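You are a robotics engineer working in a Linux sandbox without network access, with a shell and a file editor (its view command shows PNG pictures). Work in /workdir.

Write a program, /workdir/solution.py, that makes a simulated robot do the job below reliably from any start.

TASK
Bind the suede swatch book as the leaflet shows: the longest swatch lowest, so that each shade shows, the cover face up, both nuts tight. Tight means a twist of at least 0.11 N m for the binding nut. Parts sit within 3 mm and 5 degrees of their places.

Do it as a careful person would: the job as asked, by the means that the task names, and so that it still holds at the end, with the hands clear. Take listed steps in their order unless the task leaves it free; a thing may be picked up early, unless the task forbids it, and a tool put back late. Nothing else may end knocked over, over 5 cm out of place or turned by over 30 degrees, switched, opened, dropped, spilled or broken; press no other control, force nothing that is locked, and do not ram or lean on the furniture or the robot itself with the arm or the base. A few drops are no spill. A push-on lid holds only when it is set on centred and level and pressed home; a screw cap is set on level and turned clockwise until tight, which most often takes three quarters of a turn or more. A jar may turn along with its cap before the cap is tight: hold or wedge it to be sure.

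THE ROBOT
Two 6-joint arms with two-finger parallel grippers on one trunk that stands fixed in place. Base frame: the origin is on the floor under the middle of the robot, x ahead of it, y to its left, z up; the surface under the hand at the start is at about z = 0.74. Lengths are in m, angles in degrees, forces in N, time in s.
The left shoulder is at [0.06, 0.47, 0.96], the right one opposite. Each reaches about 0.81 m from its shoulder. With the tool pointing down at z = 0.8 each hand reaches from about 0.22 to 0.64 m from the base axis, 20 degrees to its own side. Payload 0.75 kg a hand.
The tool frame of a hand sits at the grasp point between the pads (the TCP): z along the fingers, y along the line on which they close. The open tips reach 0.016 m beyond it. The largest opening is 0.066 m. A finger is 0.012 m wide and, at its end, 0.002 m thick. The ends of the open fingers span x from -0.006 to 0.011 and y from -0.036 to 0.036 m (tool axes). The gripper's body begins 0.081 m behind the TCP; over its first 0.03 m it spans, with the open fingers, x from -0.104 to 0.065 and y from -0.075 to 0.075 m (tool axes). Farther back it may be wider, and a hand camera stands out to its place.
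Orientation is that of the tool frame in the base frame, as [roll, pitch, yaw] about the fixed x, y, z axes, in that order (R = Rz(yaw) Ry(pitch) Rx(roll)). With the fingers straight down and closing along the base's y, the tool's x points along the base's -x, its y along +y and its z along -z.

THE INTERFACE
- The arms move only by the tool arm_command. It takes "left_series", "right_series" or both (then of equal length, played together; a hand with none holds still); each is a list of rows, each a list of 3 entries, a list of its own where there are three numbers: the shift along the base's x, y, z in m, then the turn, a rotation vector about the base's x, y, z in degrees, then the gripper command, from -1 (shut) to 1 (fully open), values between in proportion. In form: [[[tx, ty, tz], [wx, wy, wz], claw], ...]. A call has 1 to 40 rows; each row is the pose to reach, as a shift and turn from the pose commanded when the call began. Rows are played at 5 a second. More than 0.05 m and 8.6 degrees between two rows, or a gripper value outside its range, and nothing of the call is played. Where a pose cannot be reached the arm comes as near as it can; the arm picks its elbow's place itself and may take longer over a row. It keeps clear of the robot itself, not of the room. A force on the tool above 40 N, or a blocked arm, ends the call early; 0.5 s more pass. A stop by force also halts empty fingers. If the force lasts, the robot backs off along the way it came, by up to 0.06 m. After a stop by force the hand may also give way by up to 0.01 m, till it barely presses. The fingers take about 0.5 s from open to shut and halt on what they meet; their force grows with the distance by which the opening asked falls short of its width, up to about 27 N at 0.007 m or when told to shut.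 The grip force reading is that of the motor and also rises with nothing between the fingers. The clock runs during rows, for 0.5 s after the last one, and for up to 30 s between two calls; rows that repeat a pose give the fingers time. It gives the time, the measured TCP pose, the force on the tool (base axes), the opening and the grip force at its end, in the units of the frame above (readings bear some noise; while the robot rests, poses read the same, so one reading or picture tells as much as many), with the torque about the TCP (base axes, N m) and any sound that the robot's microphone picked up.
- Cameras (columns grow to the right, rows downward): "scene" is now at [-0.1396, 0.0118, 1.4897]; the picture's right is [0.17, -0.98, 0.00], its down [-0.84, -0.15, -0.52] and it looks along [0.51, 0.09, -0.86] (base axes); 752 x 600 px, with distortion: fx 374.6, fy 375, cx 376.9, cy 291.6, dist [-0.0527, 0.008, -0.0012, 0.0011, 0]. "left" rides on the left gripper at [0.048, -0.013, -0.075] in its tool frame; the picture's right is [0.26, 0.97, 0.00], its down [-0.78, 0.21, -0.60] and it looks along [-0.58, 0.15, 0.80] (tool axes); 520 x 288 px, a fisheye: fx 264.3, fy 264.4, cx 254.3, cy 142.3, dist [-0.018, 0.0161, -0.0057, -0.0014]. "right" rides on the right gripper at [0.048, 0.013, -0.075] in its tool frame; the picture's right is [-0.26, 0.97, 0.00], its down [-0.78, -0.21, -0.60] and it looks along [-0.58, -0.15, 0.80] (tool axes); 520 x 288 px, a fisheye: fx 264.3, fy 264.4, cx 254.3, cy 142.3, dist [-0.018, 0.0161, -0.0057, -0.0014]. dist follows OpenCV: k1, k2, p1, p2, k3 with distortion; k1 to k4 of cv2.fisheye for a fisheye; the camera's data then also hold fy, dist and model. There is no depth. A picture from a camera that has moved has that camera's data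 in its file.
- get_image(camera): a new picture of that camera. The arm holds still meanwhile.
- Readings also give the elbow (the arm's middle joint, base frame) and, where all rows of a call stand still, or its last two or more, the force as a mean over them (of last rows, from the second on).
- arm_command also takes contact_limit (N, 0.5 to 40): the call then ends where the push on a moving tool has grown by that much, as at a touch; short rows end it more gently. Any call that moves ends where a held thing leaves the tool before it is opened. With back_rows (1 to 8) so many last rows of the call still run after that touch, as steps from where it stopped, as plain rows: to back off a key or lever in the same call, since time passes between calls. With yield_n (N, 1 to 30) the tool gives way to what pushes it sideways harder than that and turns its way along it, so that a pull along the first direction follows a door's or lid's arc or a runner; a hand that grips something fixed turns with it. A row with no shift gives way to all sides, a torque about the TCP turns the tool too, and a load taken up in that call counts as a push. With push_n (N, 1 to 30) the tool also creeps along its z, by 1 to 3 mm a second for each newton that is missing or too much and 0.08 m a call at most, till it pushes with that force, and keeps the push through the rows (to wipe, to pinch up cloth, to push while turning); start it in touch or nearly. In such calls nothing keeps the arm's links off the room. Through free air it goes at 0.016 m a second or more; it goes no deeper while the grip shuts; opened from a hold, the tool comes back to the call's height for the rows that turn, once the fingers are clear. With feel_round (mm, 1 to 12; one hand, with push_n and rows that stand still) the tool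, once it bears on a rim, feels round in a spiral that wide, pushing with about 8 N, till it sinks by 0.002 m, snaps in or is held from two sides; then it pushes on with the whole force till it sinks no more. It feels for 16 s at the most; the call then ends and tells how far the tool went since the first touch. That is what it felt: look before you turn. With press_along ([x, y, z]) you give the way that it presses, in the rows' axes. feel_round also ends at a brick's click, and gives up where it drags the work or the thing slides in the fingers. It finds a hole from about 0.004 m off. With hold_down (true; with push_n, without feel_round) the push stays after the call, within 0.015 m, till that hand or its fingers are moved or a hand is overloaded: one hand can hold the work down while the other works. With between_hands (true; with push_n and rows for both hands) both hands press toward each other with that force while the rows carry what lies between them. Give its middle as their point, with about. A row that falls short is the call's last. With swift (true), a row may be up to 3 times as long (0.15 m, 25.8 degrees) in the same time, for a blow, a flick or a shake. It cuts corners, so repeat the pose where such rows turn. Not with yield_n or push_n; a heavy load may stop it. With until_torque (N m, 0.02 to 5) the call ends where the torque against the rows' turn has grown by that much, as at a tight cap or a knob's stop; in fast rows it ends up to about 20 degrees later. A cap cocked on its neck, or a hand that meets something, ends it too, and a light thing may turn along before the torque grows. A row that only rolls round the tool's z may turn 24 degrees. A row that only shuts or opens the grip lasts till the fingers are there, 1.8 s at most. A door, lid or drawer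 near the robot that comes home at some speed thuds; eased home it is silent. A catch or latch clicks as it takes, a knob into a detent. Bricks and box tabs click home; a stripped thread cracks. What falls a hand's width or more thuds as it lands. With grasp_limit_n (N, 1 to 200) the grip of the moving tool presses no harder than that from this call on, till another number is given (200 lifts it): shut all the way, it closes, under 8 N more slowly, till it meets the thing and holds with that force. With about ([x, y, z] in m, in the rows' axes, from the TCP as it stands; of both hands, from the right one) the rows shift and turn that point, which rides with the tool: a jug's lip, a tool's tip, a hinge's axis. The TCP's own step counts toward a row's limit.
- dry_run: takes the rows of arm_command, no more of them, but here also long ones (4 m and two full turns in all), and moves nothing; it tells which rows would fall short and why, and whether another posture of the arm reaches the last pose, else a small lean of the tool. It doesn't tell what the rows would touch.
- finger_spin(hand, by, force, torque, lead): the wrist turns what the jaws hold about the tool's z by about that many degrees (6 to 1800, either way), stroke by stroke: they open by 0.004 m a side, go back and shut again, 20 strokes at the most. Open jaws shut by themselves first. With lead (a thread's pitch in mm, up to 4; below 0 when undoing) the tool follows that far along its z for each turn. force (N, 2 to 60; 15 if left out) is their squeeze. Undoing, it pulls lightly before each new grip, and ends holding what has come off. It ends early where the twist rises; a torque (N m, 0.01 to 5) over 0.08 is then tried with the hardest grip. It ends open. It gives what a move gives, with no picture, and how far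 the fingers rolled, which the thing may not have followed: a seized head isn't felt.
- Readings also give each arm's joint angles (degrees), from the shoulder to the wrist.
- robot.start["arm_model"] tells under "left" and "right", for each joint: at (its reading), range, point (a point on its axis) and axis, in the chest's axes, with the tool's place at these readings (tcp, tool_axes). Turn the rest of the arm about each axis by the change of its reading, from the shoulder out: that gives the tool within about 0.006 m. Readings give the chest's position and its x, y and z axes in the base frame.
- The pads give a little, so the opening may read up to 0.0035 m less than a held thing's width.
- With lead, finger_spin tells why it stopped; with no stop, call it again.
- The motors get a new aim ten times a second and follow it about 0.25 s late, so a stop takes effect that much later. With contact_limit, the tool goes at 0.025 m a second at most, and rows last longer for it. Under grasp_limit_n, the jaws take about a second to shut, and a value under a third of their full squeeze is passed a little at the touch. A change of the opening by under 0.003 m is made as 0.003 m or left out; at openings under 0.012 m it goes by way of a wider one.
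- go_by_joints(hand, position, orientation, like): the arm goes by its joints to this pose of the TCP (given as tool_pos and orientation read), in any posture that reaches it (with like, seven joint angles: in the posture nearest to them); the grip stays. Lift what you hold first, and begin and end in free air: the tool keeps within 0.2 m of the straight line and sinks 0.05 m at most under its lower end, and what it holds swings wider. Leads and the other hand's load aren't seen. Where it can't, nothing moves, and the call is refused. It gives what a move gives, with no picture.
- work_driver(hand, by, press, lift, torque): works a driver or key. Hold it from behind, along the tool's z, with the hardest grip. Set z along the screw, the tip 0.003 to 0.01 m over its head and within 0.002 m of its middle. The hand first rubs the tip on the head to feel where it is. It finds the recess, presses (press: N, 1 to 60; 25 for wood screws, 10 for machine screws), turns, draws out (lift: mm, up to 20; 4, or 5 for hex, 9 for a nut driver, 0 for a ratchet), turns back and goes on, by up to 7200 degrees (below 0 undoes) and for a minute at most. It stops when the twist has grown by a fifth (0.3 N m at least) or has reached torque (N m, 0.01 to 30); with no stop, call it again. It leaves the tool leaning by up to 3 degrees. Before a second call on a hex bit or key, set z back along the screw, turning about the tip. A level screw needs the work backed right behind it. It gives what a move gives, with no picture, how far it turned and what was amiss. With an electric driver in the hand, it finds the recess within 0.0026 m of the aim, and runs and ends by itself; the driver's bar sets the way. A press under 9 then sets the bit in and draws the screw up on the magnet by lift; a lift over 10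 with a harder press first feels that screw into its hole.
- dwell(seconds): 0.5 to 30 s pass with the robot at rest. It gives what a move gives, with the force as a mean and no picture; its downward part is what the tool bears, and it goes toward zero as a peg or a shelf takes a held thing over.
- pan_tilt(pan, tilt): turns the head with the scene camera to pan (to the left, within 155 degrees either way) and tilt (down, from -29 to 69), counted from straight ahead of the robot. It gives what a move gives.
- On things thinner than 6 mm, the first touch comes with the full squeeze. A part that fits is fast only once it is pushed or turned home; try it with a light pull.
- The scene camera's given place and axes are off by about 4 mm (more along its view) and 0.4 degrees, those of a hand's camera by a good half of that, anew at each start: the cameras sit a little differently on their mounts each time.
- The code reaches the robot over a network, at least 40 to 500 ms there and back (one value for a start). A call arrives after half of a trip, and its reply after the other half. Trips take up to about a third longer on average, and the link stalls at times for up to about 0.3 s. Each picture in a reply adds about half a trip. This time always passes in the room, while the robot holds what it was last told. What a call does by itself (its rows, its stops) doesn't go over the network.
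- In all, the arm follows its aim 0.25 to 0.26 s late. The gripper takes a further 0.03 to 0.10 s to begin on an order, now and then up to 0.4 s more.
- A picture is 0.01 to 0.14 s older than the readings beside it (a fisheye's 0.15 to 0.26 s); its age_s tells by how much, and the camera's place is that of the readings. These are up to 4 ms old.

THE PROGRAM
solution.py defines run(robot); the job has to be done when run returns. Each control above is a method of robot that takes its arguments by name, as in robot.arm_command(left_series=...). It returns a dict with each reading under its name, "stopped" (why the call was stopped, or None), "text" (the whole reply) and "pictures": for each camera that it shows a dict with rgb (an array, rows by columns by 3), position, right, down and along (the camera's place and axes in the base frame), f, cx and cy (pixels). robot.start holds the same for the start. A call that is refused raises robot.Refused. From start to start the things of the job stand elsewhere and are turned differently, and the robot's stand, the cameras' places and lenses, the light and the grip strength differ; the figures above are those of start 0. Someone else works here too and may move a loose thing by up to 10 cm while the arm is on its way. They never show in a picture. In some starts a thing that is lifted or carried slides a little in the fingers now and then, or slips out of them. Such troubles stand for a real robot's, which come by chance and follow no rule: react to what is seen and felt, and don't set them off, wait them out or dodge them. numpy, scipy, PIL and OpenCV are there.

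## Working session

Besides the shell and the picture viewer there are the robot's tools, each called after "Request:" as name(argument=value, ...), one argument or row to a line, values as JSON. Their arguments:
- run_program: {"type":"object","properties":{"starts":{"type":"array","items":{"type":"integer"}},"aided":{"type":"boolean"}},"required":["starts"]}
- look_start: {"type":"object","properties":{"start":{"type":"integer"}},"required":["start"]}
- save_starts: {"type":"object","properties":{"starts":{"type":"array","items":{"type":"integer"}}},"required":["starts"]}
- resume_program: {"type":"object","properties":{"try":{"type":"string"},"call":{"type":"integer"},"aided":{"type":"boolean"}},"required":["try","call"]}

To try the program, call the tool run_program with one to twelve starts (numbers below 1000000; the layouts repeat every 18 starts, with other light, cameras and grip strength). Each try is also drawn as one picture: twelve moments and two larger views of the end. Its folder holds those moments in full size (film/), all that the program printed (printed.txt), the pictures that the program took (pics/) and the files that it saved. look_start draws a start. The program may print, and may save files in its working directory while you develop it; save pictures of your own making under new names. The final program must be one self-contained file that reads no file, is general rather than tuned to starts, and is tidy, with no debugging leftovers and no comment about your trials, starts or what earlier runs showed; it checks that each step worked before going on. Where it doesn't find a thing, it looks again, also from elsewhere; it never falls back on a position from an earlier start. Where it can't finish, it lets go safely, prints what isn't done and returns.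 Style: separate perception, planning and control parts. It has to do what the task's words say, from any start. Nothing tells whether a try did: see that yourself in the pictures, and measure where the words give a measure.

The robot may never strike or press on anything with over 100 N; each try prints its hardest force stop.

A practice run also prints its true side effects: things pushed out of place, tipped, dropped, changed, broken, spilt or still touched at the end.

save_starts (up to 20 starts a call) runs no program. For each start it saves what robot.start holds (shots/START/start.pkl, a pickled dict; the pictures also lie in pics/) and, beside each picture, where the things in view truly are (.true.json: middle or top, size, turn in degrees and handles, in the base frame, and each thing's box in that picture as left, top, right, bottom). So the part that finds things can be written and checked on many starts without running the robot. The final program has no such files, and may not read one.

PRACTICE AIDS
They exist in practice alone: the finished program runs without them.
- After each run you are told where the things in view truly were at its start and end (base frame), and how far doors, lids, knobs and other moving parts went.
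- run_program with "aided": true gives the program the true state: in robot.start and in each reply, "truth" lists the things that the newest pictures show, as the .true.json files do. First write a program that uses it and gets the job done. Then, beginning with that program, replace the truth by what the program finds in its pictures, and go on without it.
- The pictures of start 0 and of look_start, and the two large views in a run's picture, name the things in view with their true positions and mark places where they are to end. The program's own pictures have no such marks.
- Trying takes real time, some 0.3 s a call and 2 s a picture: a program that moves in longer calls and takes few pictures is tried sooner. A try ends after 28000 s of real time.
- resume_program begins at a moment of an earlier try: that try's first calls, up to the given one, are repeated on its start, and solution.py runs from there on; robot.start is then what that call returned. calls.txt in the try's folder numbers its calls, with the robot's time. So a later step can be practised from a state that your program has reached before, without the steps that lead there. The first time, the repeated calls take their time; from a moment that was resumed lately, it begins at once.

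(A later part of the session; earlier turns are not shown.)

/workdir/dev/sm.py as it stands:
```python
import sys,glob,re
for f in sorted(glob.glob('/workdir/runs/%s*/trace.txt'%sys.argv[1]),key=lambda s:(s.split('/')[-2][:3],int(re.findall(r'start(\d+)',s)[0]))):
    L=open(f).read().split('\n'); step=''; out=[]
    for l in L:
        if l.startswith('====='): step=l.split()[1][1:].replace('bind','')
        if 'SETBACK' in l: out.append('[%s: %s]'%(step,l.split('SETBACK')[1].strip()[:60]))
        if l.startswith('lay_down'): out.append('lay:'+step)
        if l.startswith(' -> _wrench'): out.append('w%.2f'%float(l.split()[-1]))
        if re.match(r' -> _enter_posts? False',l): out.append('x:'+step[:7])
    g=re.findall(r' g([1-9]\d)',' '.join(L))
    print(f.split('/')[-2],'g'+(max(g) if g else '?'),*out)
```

Request:
run_program(
  starts=[13,9,10,11,12,14,15,17],
  aided=true,
)

```text
start 13: the program ran to its end; ended at 1318 s after 867 calls; force stops 0; side effects: none; picture: runs/058_start13/film.png
truly, at the start (base frame, m): back board middle [0.436, 0.211, 0.763], turned -84.0 degrees; brown swatch middle [0.509, -0.018, 0.758], turned -89.0 degrees; red swatch middle [0.444, 0.413, 0.758], turned -73.0 degrees; orange swatch middle [0.359, -0.022, 0.758], turned -89.0 degrees; beige swatch middle [0.588, 0.456, 0.758], turned -73.0 degrees; green swatch middle [0.373, 0.392, 0.758], turned -73.0 degrees; blue swatch middle [0.584, -0.016, 0.758], turned -89.0 degrees; grey swatch middle [0.516, 0.435, 0.758], turned -73.0 degrees; front cover middle [0.434, -0.02, 0.758], turned -89.0 degrees; binding plate middle [0.604, 0.168, 0.757], turned -93.0 degrees; binding nut middle [0.372, 0.202, 0.746], turned -25.0 degrees; binding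 nut middle [0.512, 0.222, 0.746], turned -66.0 degrees; swatch rack middle [0.48, 0.424, 0.748], turned -73.0 degrees; swatch rack middle [0.471, -0.019, 0.748], turned -89.0 degrees; plate rest middle [0.604, 0.168, 0.747], turned -93.0 degrees; swatch book leaflet middle [0.729, 0.17, 0.885], turned -90.0 degrees
truly, at the end (base frame, m): back board middle [0.454, 0.145, 0.763], turned -122.0 degrees; brown swatch middle [0.455, 0.145, 0.748], turned -122.0 degrees; red swatch middle [0.458, 0.151, 0.751], turned -121.0 degrees; orange swatch middle [0.462, 0.155, 0.755], turned -121.0 degrees; beige swatch middle [0.465, 0.161, 0.758], turned -123.0 degrees; green swatch middle [0.468, 0.166, 0.762], turned -122.0 degrees; blue swatch middle [0.471, 0.171, 0.765], turned -122.0 degrees; grey swatch middle [0.474, 0.177, 0.769], turned -122.0 degrees; front cover middle [0.477, 0.182, 0.772], turned -123.0 degrees; binding plate middle [0.482, 0.189, 0.776], turned -123.0 degrees; binding nut middle [0.495, 0.209, 0.784], turned 31.0 degrees; binding nut middle [0.47, 0.17, 0.784], turned -172.0 degrees; brass letter middle [0.442, 0.602, 0.763], turned -90.0 degrees; swatch rack middle [0.48, 0.424, 0.748], turned -73.0 degrees; brass type middle [0.442, 0.654, 0.763], turned -90.0 degrees; knurled nut middle [0.498, 0.602, 0.754], turned 90.0 degrees
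The book is bound and both nuts are tight.

start 9: the program ran to its end; ended at 1864 s after 1002 calls; force stops 0; side effects: none; picture: runs/058_start9/film.png
truly, at the start (base frame, m): back board middle [0.368, 0.167, 0.763], turned -88.0 degrees; brown swatch middle [0.465, -0.166, 0.758], turned -108.0 degrees; red swatch middle [0.412, 0.363, 0.758], turned -92.0 degrees; orange swatch middle [0.323, -0.119, 0.758], turned -108.0 degrees; beige swatch middle [0.562, 0.359, 0.758], turned -92.0 degrees; green swatch middle [0.337, 0.365, 0.758], turned -92.0 degrees; blue swatch middle [0.536, -0.19, 0.758], turned -108.0 degrees; grey swatch middle [0.487, 0.361, 0.758], turned -92.0 degrees; front cover middle [0.394, -0.143, 0.758], turned -108.0 degrees; binding plate middle [0.494, 0.047, 0.757], turned -96.0 degrees; binding nut middle [0.565, 0.098, 0.746], turned 112.0 degrees; binding nut middle [0.285, 0.111, 0.746], turned 87.0 degrees; swatch rack middle [0.429, -0.154, 0.748], turned -108.0 degrees; plate rest middle [0.494, 0.047, 0.747], turned -96.0 degrees; swatch rack middle [0.45, 0.362, 0.748], turned -92.0 degrees; swatch book leaflet middle [0.677, 0.083, 0.885], turned -91.0 degrees
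truly, at the end (base frame, m): back board middle [0.321, 0.077, 0.763], turned -89.0 degrees; brown swatch middle [0.321, 0.079, 0.748], turned -88.0 degrees; red swatch middle [0.322, 0.085, 0.751], turned -88.0 degrees; orange swatch middle [0.322, 0.091, 0.755], turned -88.0 degrees; beige swatch middle [0.322, 0.097, 0.758], turned -88.0 degrees; green swatch middle [0.321, 0.103, 0.762], turned -88.0 degrees; blue swatch middle [0.321, 0.109, 0.765], turned -88.0 degrees; grey swatch middle [0.321, 0.115, 0.769], turned -88.0 degrees; front cover middle [0.32, 0.121, 0.772], turned -88.0 degrees; binding plate middle [0.32, 0.13, 0.776], turned -88.0 degrees; binding nut middle [0.321, 0.107, 0.784], turned -36.0 degrees; binding nut middle [0.32, 0.153, 0.784], turned 142.0 degrees; brass letter middle [0.392, 0.552, 0.763], turned -90.0 degrees; brass type middle [0.392, 0.604, 0.763], turned -90.0 degrees; knurled nut middle [0.448, 0.552, 0.754], turned 90.0 degrees; brass type middle [0.392, 0.656, 0.763], turned -90.0 degrees
Setback: the nut does not go onto the post.
  at t=1324.6
The book is bound and both nuts are tight.

start 10: the program ran to its end; ended at 1382 s after 886 calls; force stops 0; side effects: none; picture: runs/058_start10/film.png
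truly, at the start (base frame, m): back board middle [0.398, 0.123, 0.763], turned -86.0 degrees; brown swatch middle [0.466, -0.095, 0.758], turned -88.0 degrees; red swatch middle [0.402, 0.381, 0.758], turned -69.0 degrees; orange swatch middle [0.316, -0.099, 0.758], turned -88.0 degrees; beige swatch middle [0.542, 0.434, 0.758], turned -69.0 degrees; green swatch middle [0.332, 0.354, 0.758], turned -69.0 degrees; blue swatch middle [0.541, -0.093, 0.758], turned -88.0 degrees; grey swatch middle [0.472, 0.407, 0.758], turned -69.0 degrees; front cover middle [0.391, -0.097, 0.758], turned -88.0 degrees; binding plate middle [0.472, 0.136, 0.757], turned -97.0 degrees; binding nut middle [0.653, -0.171, 0.746], turned -130.0 degrees; binding nut middle [0.302, 0.156, 0.746], turned -77.0 degrees; swatch rack middle [0.429, -0.096, 0.748], turned -88.0 degrees; plate rest middle [0.472, 0.136, 0.747], turned -97.0 degrees; swatch rack middle [0.437, 0.394, 0.748], turned -69.0 degrees; swatch book leaflet middle [0.672, 0.129, 0.885], turned -90.0 degrees
truly, at the end (base frame, m): back board middle [0.358, 0.083, 0.763], turned -93.0 degrees; brown swatch middle [0.359, 0.085, 0.748], turned -92.0 degrees; red swatch middle [0.359, 0.091, 0.751], turned -92.0 degrees; orange swatch middle [0.359, 0.098, 0.755], turned -92.0 degrees; beige swatch middle [0.359, 0.103, 0.758], turned -92.0 degrees; green swatch middle [0.359, 0.109, 0.762], turned -93.0 degrees; blue swatch middle [0.359, 0.115, 0.765], turned -93.0 degrees; grey swatch middle [0.36, 0.121, 0.769], turned -93.0 degrees; front cover middle [0.36, 0.128, 0.772], turned -93.0 degrees; binding plate middle [0.36, 0.137, 0.776], turned -93.0 degrees; binding nut middle [0.36, 0.113, 0.784], turned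 18.0 degrees; binding nut middle [0.362, 0.159, 0.784], turned 25.0 degrees; brass letter middle [0.392, 0.552, 0.763], turned -90.0 degrees; brass type middle [0.392, 0.604, 0.763], turned -90.0 degrees; knurled nut middle [0.448, 0.552, 0.754], turned 90.0 degrees; brass type middle [0.392, 0.656, 0.763], turned -90.0 degrees
The book is bound and both nuts are tight.

start 11: the program ran to its end; ended at 3680 s after 2661 calls; force stops 0; side effects: none; picture: runs/058_start11/film.png
truly, at the start (base frame, m): back board middle [0.373, 0.152, 0.763], turned 55.0 degrees; brown swatch middle [0.463, -0.108, 0.758], turned -87.0 degrees; red swatch middle [0.403, 0.374, 0.758], turned -83.0 degrees; orange swatch middle [0.313, -0.115, 0.758], turned -87.0 degrees; beige swatch middle [0.552, 0.391, 0.758], turned -83.0 degrees; green swatch middle [0.329, 0.365, 0.758], turned -83.0 degrees; blue swatch middle [0.538, -0.105, 0.758], turned -87.0 degrees; grey swatch middle [0.478, 0.382, 0.758], turned -83.0 degrees; front cover middle [0.388, -0.111, 0.758], turned -87.0 degrees; binding plate middle [0.528, 0.212, 0.757], turned -90.0 degrees; binding nut middle [0.372, 0.017, 0.746], turned 153.0 degrees; binding nut middle [0.513, 0.085, 0.746], turned -162.0 degrees; swatch rack middle [0.426, -0.11, 0.748], turned -87.0 degrees; swatch book leaflet middle [0.67, 0.067, 0.885], turned -91.0 degrees; plate rest middle [0.528, 0.212, 0.747], turned -90.0 degrees; swatch rack middle [0.44, 0.378, 0.748], turned -83.0 degrees
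truly, at the end (base frame, m): back board middle [0.368, 0.035, 0.763], turned -165.0 degrees; brown swatch middle [0.37, 0.035, 0.748], turned -165.0 degrees; red swatch middle [0.375, 0.037, 0.751], turned -165.0 degrees; orange swatch middle [0.381, 0.038, 0.755], turned -165.0 degrees; beige swatch middle [0.387, 0.04, 0.758], turned -165.0 degrees; green swatch middle [0.393, 0.041, 0.762], turned -165.0 degrees; blue swatch middle [0.399, 0.043, 0.765], turned -165.0 degrees; grey swatch middle [0.404, 0.045, 0.769], turned -165.0 degrees; front cover middle [0.41, 0.046, 0.772], turned -165.0 degrees; binding plate middle [0.419, 0.049, 0.776], turned -164.0 degrees; binding nut middle [0.442, 0.055, 0.784], turned 50.0 degrees; binding nut middle [0.397, 0.043, 0.784], turned 42.0 degrees; brass letter middle [0.392, 0.552, 0.763], turned -90.0 degrees; brass type middle [0.392, 0.604, 0.763], turned -90.0 degrees; knurled nut middle [0.448, 0.552, 0.754], turned 90.0 degrees; swatch rack middle [0.44, 0.378, 0.748], turned -83.0 degrees
Setback: the fingers do not get down beside the nut.
  at t=761.4
Setback: the right arm did not finish its move: right hand out of reach, approached as far as the arm can.
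  at t=1167.9
Setback: the left arm did not finish its move: stopped in row 3 (left hand): the held thing left the tool; the commanded pose is now the measured one.
  at t=3547.1
The book is bound and both nuts are tight.

start 12: the program ran to its end; ended at 1847 s after 1132 calls; force stops 0; side effects: none; picture: runs/058_start12/film.png
truly, at the start (base frame, m): back board middle [0.435, 0.159, 0.763], turned 83.0 degrees; brown swatch middle [0.47, -0.135, 0.758], turned -85.0 degrees; red swatch middle [0.38, 0.402, 0.758], turned -100.0 degrees; orange swatch middle [0.32, -0.147, 0.758], turned -85.0 degrees; beige swatch middle [0.528, 0.377, 0.758], turned -100.0 degrees; green swatch middle [0.306, 0.415, 0.758], turned -100.0 degrees; blue swatch middle [0.545, -0.128, 0.758], turned -85.0 degrees; grey swatch middle [0.454, 0.39, 0.758], turned -100.0 degrees; front cover middle [0.395, -0.141, 0.758], turned -85.0 degrees; binding plate middle [0.534, 0.15, 0.757], turned -99.0 degrees; binding nut middle [0.416, 0.004, 0.746], turned 70.0 degrees; binding nut middle [0.615, -0.169, 0.746], turned -82.0 degrees; plate rest middle [0.534, 0.15, 0.747], turned -99.0 degrees; swatch book leaflet middle [0.671, 0.117, 0.885], turned -93.0 degrees; swatch rack middle [0.417, 0.396, 0.748], turned -100.0 degrees; swatch rack middle [0.433, -0.138, 0.748], turned -85.0 degrees
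truly, at the end (base frame, m): back board middle [0.306, 0.018, 0.763], turned -62.0 degrees; brown swatch middle [0.306, 0.02, 0.748], turned -62.0 degrees; red swatch middle [0.303, 0.025, 0.751], turned -62.0 degrees; orange swatch middle [0.301, 0.031, 0.755], turned -62.0 degrees; beige swatch middle [0.297, 0.035, 0.758], turned -61.0 degrees; green swatch middle [0.295, 0.041, 0.762], turned -61.0 degrees; blue swatch middle [0.292, 0.046, 0.765], turned -61.0 degrees; grey swatch middle [0.289, 0.051, 0.769], turned -61.0 degrees; front cover middle [0.286, 0.057, 0.772], turned -61.0 degrees; binding plate middle [0.282, 0.065, 0.776], turned -62.0 degrees; binding nut middle [0.27, 0.085, 0.784], turned 159.0 degrees; binding nut middle [0.292, 0.045, 0.784], turned -61.0 degrees; brass letter middle [0.392, 0.552, 0.763], turned -90.0 degrees; brass type middle [0.392, 0.604, 0.763], turned -90.0 degrees; swatch rack middle [0.417, 0.396, 0.748], turned -100.0 degrees; knurled nut middle [0.448, 0.552, 0.754], turned 90.0 degrees
Setback: the grey swatch does not go onto the posts.
  at t=688.8
The book is bound and both nuts are tight.

start 14: the program ran to its end; ended at 1613 s after 938 calls; force stops 0; side effects: none; picture: runs/058_start14/film.png
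truly, at the start (base frame, m): back board middle [0.366, 0.118, 0.763], turned 132.0 degrees; brown swatch middle [0.476, -0.122, 0.758], turned -85.0 degrees; red swatch middle [0.373, 0.334, 0.758], turned -85.0 degrees; orange swatch middle [0.327, -0.136, 0.758], turned -85.0 degrees; beige swatch middle [0.523, 0.347, 0.758], turned -85.0 degrees; green swatch middle [0.299, 0.327, 0.758], turned -85.0 degrees; blue swatch middle [0.551, -0.115, 0.758], turned -85.0 degrees; grey swatch middle [0.448, 0.34, 0.758], turned -85.0 degrees; front cover middle [0.401, -0.129, 0.758], turned -85.0 degrees; binding plate middle [0.539, 0.101, 0.757], turned -90.0 degrees; binding nut middle [0.443, 0.23, 0.746], turned 105.0 degrees; binding nut middle [0.47, 0.049, 0.746], turned 177.0 degrees; swatch rack middle [0.439, -0.126, 0.748], turned -85.0 degrees; plate rest middle [0.539, 0.101, 0.747], turned -90.0 degrees; swatch rack middle [0.411, 0.337, 0.748], turned -85.0 degrees; swatch book leaflet middle [0.674, 0.105, 0.885], turned -89.0 degrees
truly, at the end (base frame, m): back board middle [0.315, 0.058, 0.763], turned -70.0 degrees; brown swatch middle [0.315, 0.059, 0.748], turned -69.0 degrees; red swatch middle [0.313, 0.066, 0.751], turned -69.0 degrees; orange swatch middle [0.311, 0.071, 0.755], turned -69.0 degrees; beige swatch middle [0.309, 0.077, 0.758], turned -70.0 degrees; green swatch middle [0.307, 0.082, 0.762], turned -70.0 degrees; blue swatch middle [0.305, 0.088, 0.765], turned -70.0 degrees; grey swatch middle [0.303, 0.093, 0.768], turned -70.0 degrees; front cover middle [0.3, 0.099, 0.772], turned -70.0 degrees; binding plate middle [0.297, 0.107, 0.776], turned -70.0 degrees; binding nut middle [0.289, 0.129, 0.784], turned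 -76.0 degrees; binding nut middle [0.305, 0.086, 0.784], turned 160.0 degrees; brass letter middle [0.392, 0.552, 0.763], turned -90.0 degrees; brass type middle [0.392, 0.604, 0.763], turned -90.0 degrees; knurled nut middle [0.448, 0.552, 0.754], turned 90.0 degrees; swatch rack middle [0.411, 0.337, 0.748], turned -85.0 degrees
Setback: the grey swatch is not seen in the book.
  at t=517.1
The book is bound and both nuts are tight.

start 15: the program ran to its end; ended at 1790 s after 953 calls; force stops 0; side effects: none; picture: runs/058_start15/film.png
truly, at the start (base frame, m): back board middle [0.381, 0.107, 0.763], turned -2.0 degrees; brown swatch middle [0.469, -0.119, 0.758], turned -103.0 degrees; red swatch middle [0.395, 0.368, 0.758], turned -75.0 degrees; orange swatch middle [0.323, -0.084, 0.758], turned -103.0 degrees; beige swatch middle [0.54, 0.407, 0.758], turned -75.0 degrees; green swatch middle [0.323, 0.349, 0.758], turned -75.0 degrees; blue swatch middle [0.542, -0.136, 0.758], turned -103.0 degrees; grey swatch middle [0.468, 0.387, 0.758], turned -75.0 degrees; front cover middle [0.396, -0.101, 0.758], turned -103.0 degrees; binding plate middle [0.542, 0.089, 0.757], turned -98.0 degrees; binding nut middle [0.619, 0.421, 0.746], turned -8.0 degrees; binding nut middle [0.612, -0.188, 0.746], turned -42.0 degrees; swatch rack middle [0.432, -0.11, 0.748], turned -103.0 degrees; plate rest middle [0.542, 0.089, 0.747], turned -98.0 degrees; swatch rack middle [0.431, 0.378, 0.748], turned -75.0 degrees; swatch book leaflet middle [0.668, 0.115, 0.885], turned -91.0 degrees
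truly, at the end (base frame, m): back board middle [0.312, 0.117, 0.763], turned -87.0 degrees; brown swatch middle [0.312, 0.119, 0.748], turned -87.0 degrees; red swatch middle [0.311, 0.126, 0.751], turned -87.0 degrees; orange swatch middle [0.312, 0.131, 0.755], turned -87.0 degrees; beige swatch middle [0.311, 0.137, 0.758], turned -87.0 degrees; green swatch middle [0.31, 0.144, 0.762], turned -88.0 degrees; blue swatch middle [0.31, 0.15, 0.765], turned -87.0 degrees; grey swatch middle [0.31, 0.156, 0.768], turned -87.0 degrees; front cover middle [0.31, 0.161, 0.772], turned -87.0 degrees; binding plate middle [0.309, 0.171, 0.776], turned -88.0 degrees; binding nut middle [0.308, 0.193, 0.784], turned -171.0 degrees; binding nut middle [0.31, 0.147, 0.784], turned -121.0 degrees; brass letter middle [0.392, 0.552, 0.763], turned -90.0 degrees; brass type middle [0.392, 0.604, 0.763], turned -90.0 degrees; knurled nut middle [0.448, 0.552, 0.754], turned 90.0 degrees; swatch rack middle [0.431, 0.378, 0.748], turned -75.0 degrees
Setback: the left arm did not finish its move: stopped in row 19 (left hand): the held thing left the tool; the commanded pose is now the measured one.
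  at t=111.9
Setback: the fingers do not get down beside the front cover.
  at t=640.2
The book is bound and both nuts are tight.

start 17: the program ran to its end; ended at 1331 s after 866 calls; force stops 0; side effects: none; picture: runs/058_start17/film.png
truly, at the start (base frame, m): back board middle [0.432, 0.119, 0.763], turned 75.0 degrees; brown swatch middle [0.481, -0.157, 0.758], turned -99.0 degrees; red swatch middle [0.391, 0.366, 0.758], turned -92.0 degrees; orange swatch middle [0.333, -0.132, 0.758], turned -99.0 degrees; beige swatch middle [0.541, 0.361, 0.758], turned -92.0 degrees; green swatch middle [0.316, 0.369, 0.758], turned -92.0 degrees; blue swatch middle [0.555, -0.169, 0.758], turned -99.0 degrees; grey swatch middle [0.466, 0.363, 0.758], turned -92.0 degrees; front cover middle [0.407, -0.145, 0.758], turned -99.0 degrees; binding plate middle [0.555, 0.105, 0.757], turned -90.0 degrees; binding nut middle [0.332, 0.189, 0.746], turned -80.0 degrees; binding nut middle [0.296, 0.063, 0.746], turned 123.0 degrees; swatch rack middle [0.444, -0.151, 0.748], turned -99.0 degrees; plate rest middle [0.555, 0.105, 0.747], turned -90.0 degrees; swatch rack middle [0.429, 0.365, 0.748], turned -92.0 degrees; swatch book leaflet middle [0.679, 0.12, 0.885], turned -90.0 degrees
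truly, at the end (base frame, m): back board middle [0.356, 0.06, 0.763], turned -96.0 degrees; brown swatch middle [0.357, 0.061, 0.748], turned -95.0 degrees; red swatch middle [0.358, 0.068, 0.751], turned -95.0 degrees; orange swatch middle [0.357, 0.073, 0.755], turned -96.0 degrees; beige swatch middle [0.358, 0.079, 0.758], turned -96.0 degrees; green swatch middle [0.359, 0.085, 0.762], turned -96.0 degrees; blue swatch middle [0.359, 0.091, 0.765], turned -96.0 degrees; grey swatch middle [0.36, 0.097, 0.769], turned -96.0 degrees; front cover middle [0.36, 0.104, 0.772], turned -96.0 degrees; binding plate middle [0.361, 0.113, 0.776], turned -96.0 degrees; binding nut middle [0.364, 0.135, 0.784], turned 10.0 degrees; binding nut middle [0.359, 0.089, 0.784], turned 152.0 degrees; brass letter middle [0.392, 0.552, 0.763], turned -90.0 degrees; brass type middle [0.392, 0.604, 0.763], turned -90.0 degrees; knurled nut middle [0.448, 0.552, 0.754], turned 90.0 degrees; brass type middle [0.392, 0.656, 0.763], turned -90.0 degrees
The book is bound and both nuts are tight.
```

```bash
cd /workdir; python dev/sm.py 058 | cut -c1-900; grep -n "SETBACK\|=====\|#####\|^stock\|^lay\|^hold\|^take\|  left" runs/058_start11/trace.txt | sed -n '/_fasten0/,$p' | cut -c1-150 | head -120
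```

```text
058_start9 g22 lay:brown x:blue w0.07 w0.21 w0.22 lay:fasten1 x:fasten1 x:fasten1 x:fasten1 x:fasten1 x:fasten1 [fasten1: the nut does not go onto the post] lay:fasten1 w0.09 w0.20 w0.25
058_start10 g32 lay:brown w0.08 w0.19 w0.28 lay:fasten1 w0.05 w0.04 w0.28
058_start11 g34 lay:brown lay:fasten0 [fasten0: the fingers do not get down beside the nut] w0.12 w0.28 lay:fasten1 [fasten1: the right arm did not finish its move: right hand out of rea] w0.07 w0.04 w0.03 w0.06 w0.05 w0.04 w0.03 w0.04 w0.01 w0.03 w0.03 w0.03 w0.05 w0.06 w0.08 w0.16 w0.09 w0.04 w0.11 w0.02 w0.03 w0.06 w0.08 [fasten1: the left arm did not finish its move: stopped in row 3 (left] w0.25
058_start12 g34 lay:brown x:blue x:grey [grey: the grey swatch does not go onto the posts] lay:grey x:ing lay:fasten0 x:fasten0 w0.09 w0.28 lay:fasten1 w0.10 w0.24
058_start13 g34 lay:brown lay:blue x:front w0.08 w0.28 w0.05 w0.08 w0.29
058_start14 g32 lay:brown [grey: the grey swatch is not seen in the book] w0.05 w0.23 w0.30 lay:fasten1 w0.09 w0.09 w0.24
058_start15 g27 lay:brown [brown: the left arm did not finish its move: stopped in row 19 (lef] [front: the fingers do not get down beside the front cover] w0.04 w0.20 w0.22 lay:fasten1 w0.00 w0.06 w0.18 w0.24
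058_start17 g34 lay:brown w0.07 w0.22 w0.26 x:fasten1 w0.08 w0.24
325:===== _fasten0 t=644.3
326:take left t=644 stretch 0.504
337:lay_down left t=678 stretch 0.507
342:hold_book
346:take left t=710 stretch 0.343
364:  SETBACK the fingers do not get down beside the nut
366:##### afresh t=761.4 back 367 83 763 y-139 t0; brown 369 84 748 y-140 t0; red 373 88 751 y-140 t0; orange 377 92 754 y-140 t0; beige 382 96 758 y-
368:stock book [ 410.0  119.0 -140.6] nuts [516.0  86.0] [358.0 144.0]
372:hold_book
376:take left t=805 stretch 0.341
398:  left 5.0 off post [0.0 0.4] holder [-0.8 -0.7 -0.3]
406:  left 4.1 off post [0.1 0.5] holder [-1.0 -0.7 -0.0]
414:  left 3.4 off post [0.2 0.5] holder [-1.0 -0.5 -0.1]
422:  left 2.6 off post [0.1 0.6] holder [-1.0 -0.6 -0.1]
434:  left 1.7 off post [0.0 0.6] holder [-1.0 -0.8 -0.1]
442:  left 0.9 off post [0.1 0.7] holder [-0.9 -0.9 -0.1]
475:  left 0.7 off post [0.3 0.7] holder [-0.9 -0.5  0.0]
521:  left -0.1 off post [0.4 0.4] holder [-1.0 -0.6 -0.1]
522:===== _fasten1 t=1106.2
523:take left t=1097 stretch 0.341
530:lay_down left t=1126 stretch 0.534
535:hold_book
539:  SETBACK the right arm did not finish its move: right hand out of reach, approached as far as the arm can
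541:##### afresh t=1167.9 back 359 84 763 y-140 t0; brown 361 85 748 y-140 t0; red 365 89 751 y-140 t0; orange 370 92 755 y-140 t0; beige 374 97 758 y
543:stock book [ 394.0  105.0 -140.9] nuts [468.0 144.0]
546:hold_book
550:take left t=1207 stretch 0.343
581:  left 5.2 off post [0.4 0.8] holder [0.8 0.6 1.1]
589:  left 5.8 off post [0.2 0.4] holder [0.8 0.6 1.0]
598:  left 5.6 off post [0.2 0.5] holder [0.9 0.7 1.0]
606:  left 5.9 off post [0.2 0.3] holder [1.0 0.6 1.0]
615:  left 5.8 off post [0.2 0.4] holder [1.0 0.8 0.9]
627:  left 5.9 off post [0.2 0.3] holder [1.1 0.8 1.0]
635:  left 5.5 off post [0.2 0.5] holder [1.1 0.8 1.0]
647:  left 5.4 off post [0.2 0.5] holder [1.4 0.7 1.0]
655:  left 5.7 off post [0.1 0.3] holder [1.4 0.7 1.0]
666:  left 5.9 off post [-0.0  0.2] holder [1.5 0.7 1.0]
675:  left 5.8 off post [0.0 0.2] holder [1.6 0.6 1.0]
683:  left 5.3 off post [-0.0  0.4] holder [1.5 0.7 1.0]
693:  left 5.0 off post [0.1 0.5] holder [1.6 0.6 1.0]
701:  left 5.9 off post [-0.1  0.0] holder [1.7 0.6 1.0]
709:  left 5.8 off post [-0.2  0.0] holder [1.8 0.5 1.0]
717:  left 5.3 off post [-0.1  0.3] holder [1.8 0.6 1.0]
725:  left 5.5 off post [-0.2  0.2] holder [1.8 0.6 1.0]
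733:  left 5.3 off post [-0.1  0.2] holder [1.8 0.6 1.0]
743:  left 4.9 off post [-0.0  0.5] holder [1.9 0.6 1.0]
753:  left 5.4 off post [-0.2  0.1] holder [1.9 0.6 1.0]
765:  left 5.3 off post [-0.1  0.2] holder [2.0 0.6 1.0]
774:  left 5.3 off post [-0.2  0.1] holder [2.0 0.5 1.0]
783:  left 5.0 off post [-0.1  0.2] holder [2.0 0.6 1.0]
791:  left 4.5 off post [-0.1  0.6] holder [2.1 0.3 0.9]
799:  left 4.7 off post [-0.0  0.4] holder [2.1 0.3 0.9]
807:  left 4.9 off post [-0.2  0.2] holder [2.1 0.3 0.9]
816:  left 4.8 off post [0.0 0.2] holder [2.1 0.4 0.9]
824:  left 5.2 off post [-0.0  0.1] holder [2.1 0.4 0.9]
832:  left 5.0 off post [-0.1  0.1] holder [2.0 0.4 0.9]
840:  left 4.5 off post [-0.1  0.4] holder [1.9 0.3 0.9]
848:  left 4.9 off post [-0.2  0.0] holder [1.9 0.3 0.9]
857:  left 4.7 off post [-0.1  0.2] holder [2.0 0.3 0.9]
866:  left 4.9 off post [-0.2  0.1] holder [2.0 0.3 0.9]
875:  left 4.5 off post [-0.0  0.2] holder [1.9 0.3 0.9]
883:  left 4.2 off post [-0.1  0.4] holder [2.0 0.3 0.9]
891:  left 4.4 off post [-0.1  0.3] holder [2.1 0.3 0.9]
901:  left 4.1 off post [-0.1  0.4] holder [2.1 0.3 0.9]
909:  left 4.6 off post [-0.2  0.1] holder [2.1 0.3 1.0]
918:  left 4.1 off post [-0.1  0.2] holder [2.0 0.4 0.9]
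926:  left 4.0 off post [-0.1  0.3] holder [2.0 0.4 0.9]
934:  left 3.8 off post [-0.1  0.4] holder [1.9 0.4 0.9]
942:  left 4.6 off post [-0.2 -0.1] holder [1.9 0.3 0.9]
950:  left 4.3 off post [-0.2  0.1] holder [1.9 0.4 0.9]
959:  left 4.0 off post [-0.1  0.2] holder [1.8 0.4 0.9]
968:  left 4.2 off post [-0.2  0.1] holder [1.8 0.4 1.1]
977:  left 4.2 off post [-0.2  0.0] holder [1.7 0.4 1.1]
989:  left 3.8 off post [-0.1  0.3] holder [1.6 0.5 1.1]
999:  left 4.0 off post [-0.1  0.1] holder [1.5 0.5 1.1]
1009:  left 3.6 off post [-0.2  0.4] holder [1.5 0.5 1.1]
1017:  left 3.5 off post [-0.1  0.4] holder [1.4 0.5 1.1]
1025:  left 3.5 off post [-0.0  0.4] holder [1.5 0.6 1.1]
1033:  left 3.2 off post [-0.1  0.6] holder [1.4 0.6 1.1]
1044:  left 3.0 off post [-0.0  0.7] holder [1.4 0.5 1.1]
1053:  left 3.5 off post [-0.3  0.3] holder [1.4 0.6 1.1]
1061:  left 3.7 off post [-0.2  0.1] holder [1.3 0.6 1.1]
1069:  left 3.0 off post [-0.1  0.5] holder [1.3 0.6 1.1]
1078:  left 3.2 off post [-0.1  0.3] holder [1.3 0.5 1.1]
1086:  left 2.8 off post [0.0 0.7] holder [1.4 0.7 1.1]
1094:  left 3.3 off post [-0.1  0.3] holder [1.2 0.6 1.1]
1102:  left 2.9 off post [-0.0  0.5] holder [1.1 0.8 1.1]
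1112:  left 3.5 off post [-0.2  0.1] holder [1.1 0.6 1.1]
1120:  left 2.8 off post [-0.1  0.6] holder [1.3 0.7 1.1]
1128:  left 3.2 off post [-0.1  0.2] holder [1.1 0.7 1.1]
1136:  left 2.6 off post [-0.1  0.6] holder [1.0 0.6 1.1]
1146:  left 2.2 off post [0.0 0.8] holder [1.1 0.7 1.1]
1158:  left 2.6 off post [0.0 0.6] holder [1.0 0.8 1.1]
1167:  left 2.8 off post [-0.2  0.3] holder [1.0 0.7 1.1]
1175:  left 2.0 off post [0.0 0.7] holder [0.9 0.7 1.1]
1184:  left 2.6 off post [-0.0  0.5] holder [1.0 0.8 1.1]
1194:  left 2.4 off post [-0.0  0.6] holder [0.9 0.8 1.1]
1204:  left 2.8 off post [-0.0  0.3] holder [0.9 0.8 1.1]
1212:  left 2.6 off post [-0.1  0.3] holder [0.8 0.7 1.1]
1221:  left 1.8 off post [0.1 0.8] holder [0.9 0.8 1.1]
1232:  left 1.9 off post [0.1 0.7] holder [0.9 0.8 1.1]
1242:  left 2.7 off post [-0.1  0.2] holder [0.9 0.8 1.1]
1253:  left 1.6 off post [0.0 0.7] holder [0.8 0.7 1.1]
1261:  left 1.7 off post [0.0 0.8] holder [0.9 0.8 1.1]
1270:  left 1.5 off post [-0.0  0.8] holder [0.8 0.8 1.1]
1279:  left 1.9 off post [-0.0  0.6] holder [1.0 0.8 1.1]
1291:  left 1.6 off post [0.0 0.7] holder [1.0 0.7 1.1]
1300:  left 1.7 off post [-0.0  0.6] holder [0.9 0.7 1.1]
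1311:  left 1.6 off post [-0.1  0.6] holder [0.8 0.7 1.1]
1323:  left 1.6 off post [-0.1  0.6] holder [0.9 0.8 1.1]
1335:  left 1.5 off post [0.0 0.7] holder [0.7 0.8 1.1]
1347:  left 2.0 off post [-0.0  0.3] holder [0.7 0.9 1.1]
1358:  left 1.3 off post [0.0 0.8] holder [0.6 0.9 1.1]
1366:  left 1.2 off post [0.1 0.8] holder [0.5 0.9 1.1]
1375:  left 1.1 off post [0.1 0.7] holder [0.6 0.8 1.1]
1384:  left 1.2 off post [-0.0  0.7] holder [0.5 0.9 1.1]
1392:  left 1.1 off post [0.0 0.8] holder [0.5 0.9 1.1]
1401:  left 1.3 off post [-0.0  0.6] holder [0.4 0.9 1.1]
1412:  left 1.1 off post [-0.0  0.7] holder [0.3 1.0 1.1]
1424:  left 0.5 off post [0.1 1.0] holder [0.2 1.1 1.1]
```

```bash
cd /workdir; sed -n '535,600p' runs/058_start11/trace.txt | cut -c1-170; grep -n "find_book" runs/058_start11/trace.txt | head -24 | cut -c1-120; sed -n '342,366p' runs/058_start11/trace.txt | cut -c1-150
```

```text
hold_book
    glide z24.9 [ 0.3  2.8 -0.6 -1.0  0.5  0.4] F [ 0.4 -1.7  2.8]
    glide z18.9 [-0.4  0.3 -0.1 -0.5  0.3  0.8] F [-0.2 -3.8  2.8]
    glide z14.9 [-1.0 -0.4 -0.3 -0.3  0.3  0.7] F [-1.3 -8.0  3.5]
  SETBACK the right arm did not finish its move: right hand out of reach, approached as far as the arm can
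 ! hold_book Setback('the right arm did not finish its move: right hand out of reach, approached as far as the arm can')
##### afresh t=1167.9 back 359 84 763 y-140 t0; brown 361 85 748 y-140 t0; red 365 89 751 y-140 t0; orange 370 92 755 y-140 t0; beige 374 97 758 y-140 t0; green 379 100 7
  survey v137 binding 0.77 nuts 0.99
stock book [ 394.0  105.0 -140.9] nuts [468.0 144.0]
  find_book v139 binding plate [ 2.4 -1.5  0.0  0.0  0.0  1.8] 0.67 0.59 0.59 0.76 nan nan
  find_nut_on_post v139  NONE 0.24 0.25 nan nan nan nan
hold_book
    glide z24.5 [ 0.2  1.1  1.1 -0.3 -0.0  0.3] F [-1.9 -3.1  3.9]
    glide z18.5 [ 1.1  0.5  0.1 -0.2  0.2  0.2] F [-0.7 -2.2  2.6]
    glide z14.5 [ 1.9 -0.8 -0.8 -0.1  0.4  0.1] F [-1.6 -2.8  5.1]
take left t=1207 stretch 0.343
  find_nut v141  [ 6.0  1.0  0.0 -0.0 -0.0  0.0] 0.78 0.79 nan nan nan nan
  find_nut v142  [ 0.0 -0.1 -0.0 -0.0  0.0 -0.0] 0.71 0.84 nan nan nan nan
    glide z9.0 [ 1.9  0.4  1.1  0.4 -0.6  0.2] F [-2.2  3.1  2.9]
    glide z4.0 [ 2.1 -1.1  1.4 -0.1 -0.7 -0.0] F [ 0.3 -0.6  1.0]
    glide z0.0 [-0.7 -0.2  0.1  0.2 -0.0  0.1] F [-4.1  2.8  1.9]
  find_nut v143  [ 0.4 -0.3  0.0 -0.0  0.0 -0.0] 0.90 0.80 nan nan nan nan
start_on_post
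  find_book v144 binding plate [1.9 0.9 0.0 0.0 0.0 1.4] 0.81 0.63 0.80 0.81 nan 0.37
_enter_post
  find_nut v145  [ 0.1  0.1 -0.0  0.0  0.0  0.0] 0.86 0.81 nan nan nan nan
    glide z56.8 [-0.0  0.4 -0.2  0.3  0.1 -0.1] F [-2.7  4.3  1.0]
    glide z51.8 [-0.2 -1.2 -0.2 -0.1  0.3 -0.1] F [-3.2  1.9  1.3]
    glide z47.8 [-0.7 -0.8  0.1 -0.0  0.5 -0.3] F [-2.6  4.6  1.1]
    glide z56.8 [ 2.2 -0.2  0.7  0.0 -0.4 -0.1] F [ 1.1 -0.5  1.7]
    glide z51.8 [ 0.3  0.1 -0.1  0.1  0.3 -0.2] F [-2.2  1.7  1.0]
    glide z47.8 [ 1.4  0.3  0.5  0.1  0.0 -0.2] F [-0.2  1.5  2.6]
    glide z56.8 [ 2.1  0.1  0.4  0.1 -0.4 -0.2] F [ 1.1 -0.9  1.6]
    glide z51.8 [ 0.3  0.5 -0.8  0.2  0.2  0.2] F [-1.7  2.2  2.4]
    glide z47.8 [-2.0 -0.6 -1.1 -0.1  1.0 -0.1] F [-3.0  3.1  1.0]
    glide z56.8 [ 0.8  0.2  1.2  0.1  0.1 -0.3] F [-0.2 -0.1  1.6]
    glide z51.8 [ 0.0 -0.4 -0.2 -0.1  0.5 -0.1] F [-1.5  1.1  2.5]
    glide z47.8 [-0.7 -0.1  0.6  0.1  0.8 -0.2] F [-0.4  2.1  2.5]
    glide z42.8 [-0.4  0.0  0.8  0.1  0.8 -0.2] F [-0.6  1.2  5.4]
 -> _enter_post True
    roll -19 to 91 Tz 0.07 Fz 3 w 17.9 g21 [-137, 75, 66]
tighten
    roll -1 to 90 Tz 0.08 Fz -3 w 34.9 g0 [-137, 75, 66]
    roll 20 to 110 Tz -0.04 Fz -2 w 34.9 g0 [-137, 75, 66]
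  find_book v147 binding plate [ 0.5 -1.0  0.0  0.0  0.0  0.3] 0.59 0.56 0.37 0.81 nan nan
  find_nut_on_post v147  [ -0.8  -0.3  -2.9   0.0   0.0 137.3] 0.75 0.66 nan nan nan nan
  left 5.2 off post [0.4 0.8] holder [0.8 0.6 1.1]
    glide z45.9 [ 0.2 -0.2 -1.1 -0.5  0.7 -0.2] F [-2.4  2.9  1.2]
    glide z42.9 [ 0.1 -0.5 -0.4 -0.6  0.7 -0.2] F [-1.8  2.7  2.3]
    roll -20 to 90 Tz 0.04 Fz 3 w 19.0 g23 [-137, 75, 48]
    roll -1 to 91 Tz 0.08 Fz -4 w 34.9 g0 [-137, 75, 48]
    roll 20 to 110 Tz -0.07 Fz -4 w 34.9 g0 [-137, 75, 48]
  find_book v149 binding plate [-0.1 -1.0  0.0  0.0  0.0  0.5] 0.61 0.58 0.38 0.81 nan nan
  find_nut_on_post v149  [ -0.5  -0.2  -2.3   0.0   0.0 136.8] 0.72 0.66 nan nan nan nan
  left 5.8 off post [0.2 0.4] holder [0.8 0.6 1.0]
    glide z46.5 [-0.9  0.3 -0.2 -0.2  0.3 -0.1] F [-1.5  1.9  2.7]
    glide z43.5 [-0.9 -2.0 -1.5 -0.9  0.4 -0.0] F [-2.5  5.4  1.7]
    glide z43.5 [ 0.0  0.0 -1.0 -0.4  0.1 -0.0] F [ 3.3 -2.3 -3.8]
    roll -20 to 90 Tz 0.09 Fz 4 w 18.0 g23 [-136, 76, 25]
    roll 1 to 90 Tz -0.08 Fz -3 w 35.0 g0 [-136, 76, 25]
    roll 20 to 110 Tz -0.08 Fz -3 w 35.0 g0 [-136, 76, 25]
  find_book v151 binding plate [-0.2 -0.4  0.0  0.0  0.0  0.3] 0.61 0.61 0.37 0.79 nan nan
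  find_nut_on_post v151  [ -0.5  -0.3  -2.5   0.0   0.0 136.5] 0.75 0.57 nan nan nan nan
  left 5.6 off post [0.2 0.5] holder [0.9 0.7 1.0]
    glide z46.3 [-0.3  0.5 -0.1  0.0  0.2 -0.0] F [-0.3  0.8  2.1]
    glide z43.3 [-0.1 -0.8  0.2 -0.3  0.2 -0.3] F [-0.9  1.2  2.7]
6:  find_book v10 back board [ 7.6  4.1  0.0  0.0  0.0 -0.1] 0.96 0.96 0.95 0.97 0.62 0.53
33:  find_book v19 back board [-0.4 -0.8  0.0  0.0  0.0  0.0] 0.89 0.97 0.85 0.98 0.72 0.70
51:  find_book v24 brown swatch [ 0.2 -0.6  0.0  0.0  0.0  0.1] 0.94 0.95 0.92 nan 0.35 0.46
63:  find_book v28 brown swatch [-0.0 -0.7  0.0  0.0  0.0 -0.4] 0.88 0.33 0.93 0.87 0.66 0.74
93:  find_book v33 red swatch [0.1 0.3 0.0 0.0 0.0 0.2] 0.94 0.93 0.96 0.56 0.28 0.51
105:  find_book v37 red swatch [ 0.4 -0.4  0.0  0.0  0.0  0.1] 0.45 0.96 0.85 nan 0.63 0.59
124:  find_book v42 orange swatch [ 0.3  7.2  0.0  0.0  0.0 -2.8] 0.89 0.80 0.86 nan 0.40 0.32
136:  find_book v46 orange swatch [-0.9 -0.4  0.0  0.0  0.0  0.3] 0.13 0.93 nan nan 0.71 0.73
158:  find_book v51 beige swatch [-0.6  1.2  0.0  0.0  0.0 -0.4] 0.65 0.46 0.40 nan 0.73 0.59
170:  find_book v55 beige swatch [0.2 0.6 0.0 0.0 0.0 0.0] 0.54 0.05 0.54 nan 0.80 0.79
188:  find_book v60 green swatch [ 0.0  0.1  0.0  0.0  0.0 -0.2] 0.94 0.78 nan 0.93 0.31 0.24
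200:  find_book v64 green swatch [ 0.0 -0.2  0.0  0.0  0.0  0.0] 0.55 0.97 0.92 nan 0.69 0.72
223:  find_book v69 blue swatch [-3.0 -0.5  0.0  0.0  0.0  0.1] 0.70 0.86 0.97 0.78 0.34 0.26
235:  find_book v73 blue swatch [ 0.0 -0.7  0.0  0.0  0.0 -0.1] 0.96 0.14 0.98 nan 0.51 0.68
262:  find_book v78 grey swatch [-0.8  2.0  0.0  0.0  0.0 -0.3] 0.58 0.66 0.82 0.91 0.60 0.44
274:  find_book v82 grey swatch [-0.2  0.0  0.0  0.0  0.0  0.2] 0.14 0.86 0.00 0.88 0.74 0.54
289:  find_book v86 front cover [-0.1 -0.1  0.0  0.0  0.0  0.8] 0.95 0.95 0.93 0.96 0.40 0.41
305:  find_book v91 front cover [ 0.5 -0.5  0.0  0.0  0.0  0.2] 0.88 0.97 0.61 0.98 0.55 0.66
323:  find_book v95 binding plate [ 0.0  0.7  0.0  0.0  0.0 -0.9] 0.49 0.93 0.85 0.95 0.54 0.49
369:  find_book v109 binding plate [ 3.6  2.9  0.0  0.0  0.0 -1.7] 0.72 0.86 0.90 0.85 nan nan
384:  find_book v114 binding plate [ 3.9 -0.7  0.0  0.0  0.0 -0.3] 0.79 0.84 0.75 0.91 0.18 0.43
396:  find_book v117 binding plate [-0.1 -2.4  0.0  0.0  0.0  0.3] 0.74 0.58 0.73 0.77 nan 0.44
404:  find_book v119 binding plate [ 0.2 -0.3  0.0  0.0  0.0 -0.1] 0.71 0.62 0.72 0.76 nan 0.34
412:  find_book v121 binding plate [ 0.2 -0.4  0.0  0.0  0.0 -0.0] 0.73 0.62 0.74 0.76 nan 0.48
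hold_book
    glide z24.9 [-0.7  1.5 -0.5 -1.0 -0.4  0.2] F [-0.5 -3.9  2.2]
    glide z18.9 [-0.8  0.0 -0.3 -0.8 -0.4  0.1] F [-1.5 -3.2  3.3]
    glide z14.9 [-0.8  0.3 -0.2 -0.8 -0.4 -0.0] F [-2.0 -6.9  4.3]
take left t=710 stretch 0.343
  find_nut v102  [-0.7 -1.2 -0.0  0.0  0.0 -0.0] 0.81 0.57 nan nan nan nan
  find_nut v103  [-0.1  0.0 -0.0 -0.0 -0.0  0.0] 0.77 0.63 nan nan nan nan
    glide z9.0 [ 1.1 -1.3  2.8 -0.2 -0.1  0.0] F [-2.9  1.7  7.1]
    glide z4.0 [ 1.5 -2.1  7.3 -0.2 -0.0  0.0] F [-7.4  7.5 15.0]
    glide z-0.0 [ 2.4 -3.2 11.1 -0.3 -0.1  0.0] F [-7.4  9.2 21.5]
  find_nut v104  [ 0.0 -0.1 -0.0  0.0 -0.0  0.0] 0.80 0.60 nan nan nan nan
    glide z9.0 [-0.4  0.6 -1.3  0.1 -0.1 -0.2] F [-1.9  1.8  2.6]
    glide z4.0 [-1.1  0.8 -1.4  0.2  0.2  0.1] F [-2.0  1.9  2.7]
    glide z-0.0 [-0.5  0.4  2.2  0.0  0.1 -0.3] F [-2.3  3.1  8.1]
  find_nut v105  [-0.0  0.0 -0.0 -0.0 -0.0  0.0] 0.78 0.63 nan nan nan nan
    glide z8.9 [ 1.0 -0.6 -0.6 -0.0 -0.1 -0.1] F [-1.8  1.4  2.5]
    glide z3.9 [-1.2  0.7 -1.4  0.4  0.5 -0.0] F [-5.2  5.2  4.9]
    glide z-0.1 [-1.0  0.3  2.2  0.3  0.5 -0.1] F [-5.5  5.2  9.9]
  find_nut v106  [ 0.1 -0.1 -0.0 -0.0 -0.0  0.0] 0.75 0.62 nan nan nan nan
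    glide z8.9 [ 0.4  0.7 -1.8  0.4 -0.0 -0.1] F [-1.8  1.9  3.3]
    glide z3.9 [-0.5  0.1 -0.5  0.1  0.2  0.0] F [-2.8  3.1  4.0]
    glide z-0.1 [-0.2 -0.7  3.1 -0.1  0.2 -0.2] F [-3.9  2.9 10.2]
  SETBACK the fingers do not get down beside the nut
 ! take Setback('the fingers do not get down beside the nut')
##### afresh t=761.4 back 367 83 763 y-139 t0; brown 369 84 748 y-140 t0; red 373 88 751 y-140 t0; orange 377 92 754 y-140 t0; beige 382 96 758 y-140 
```

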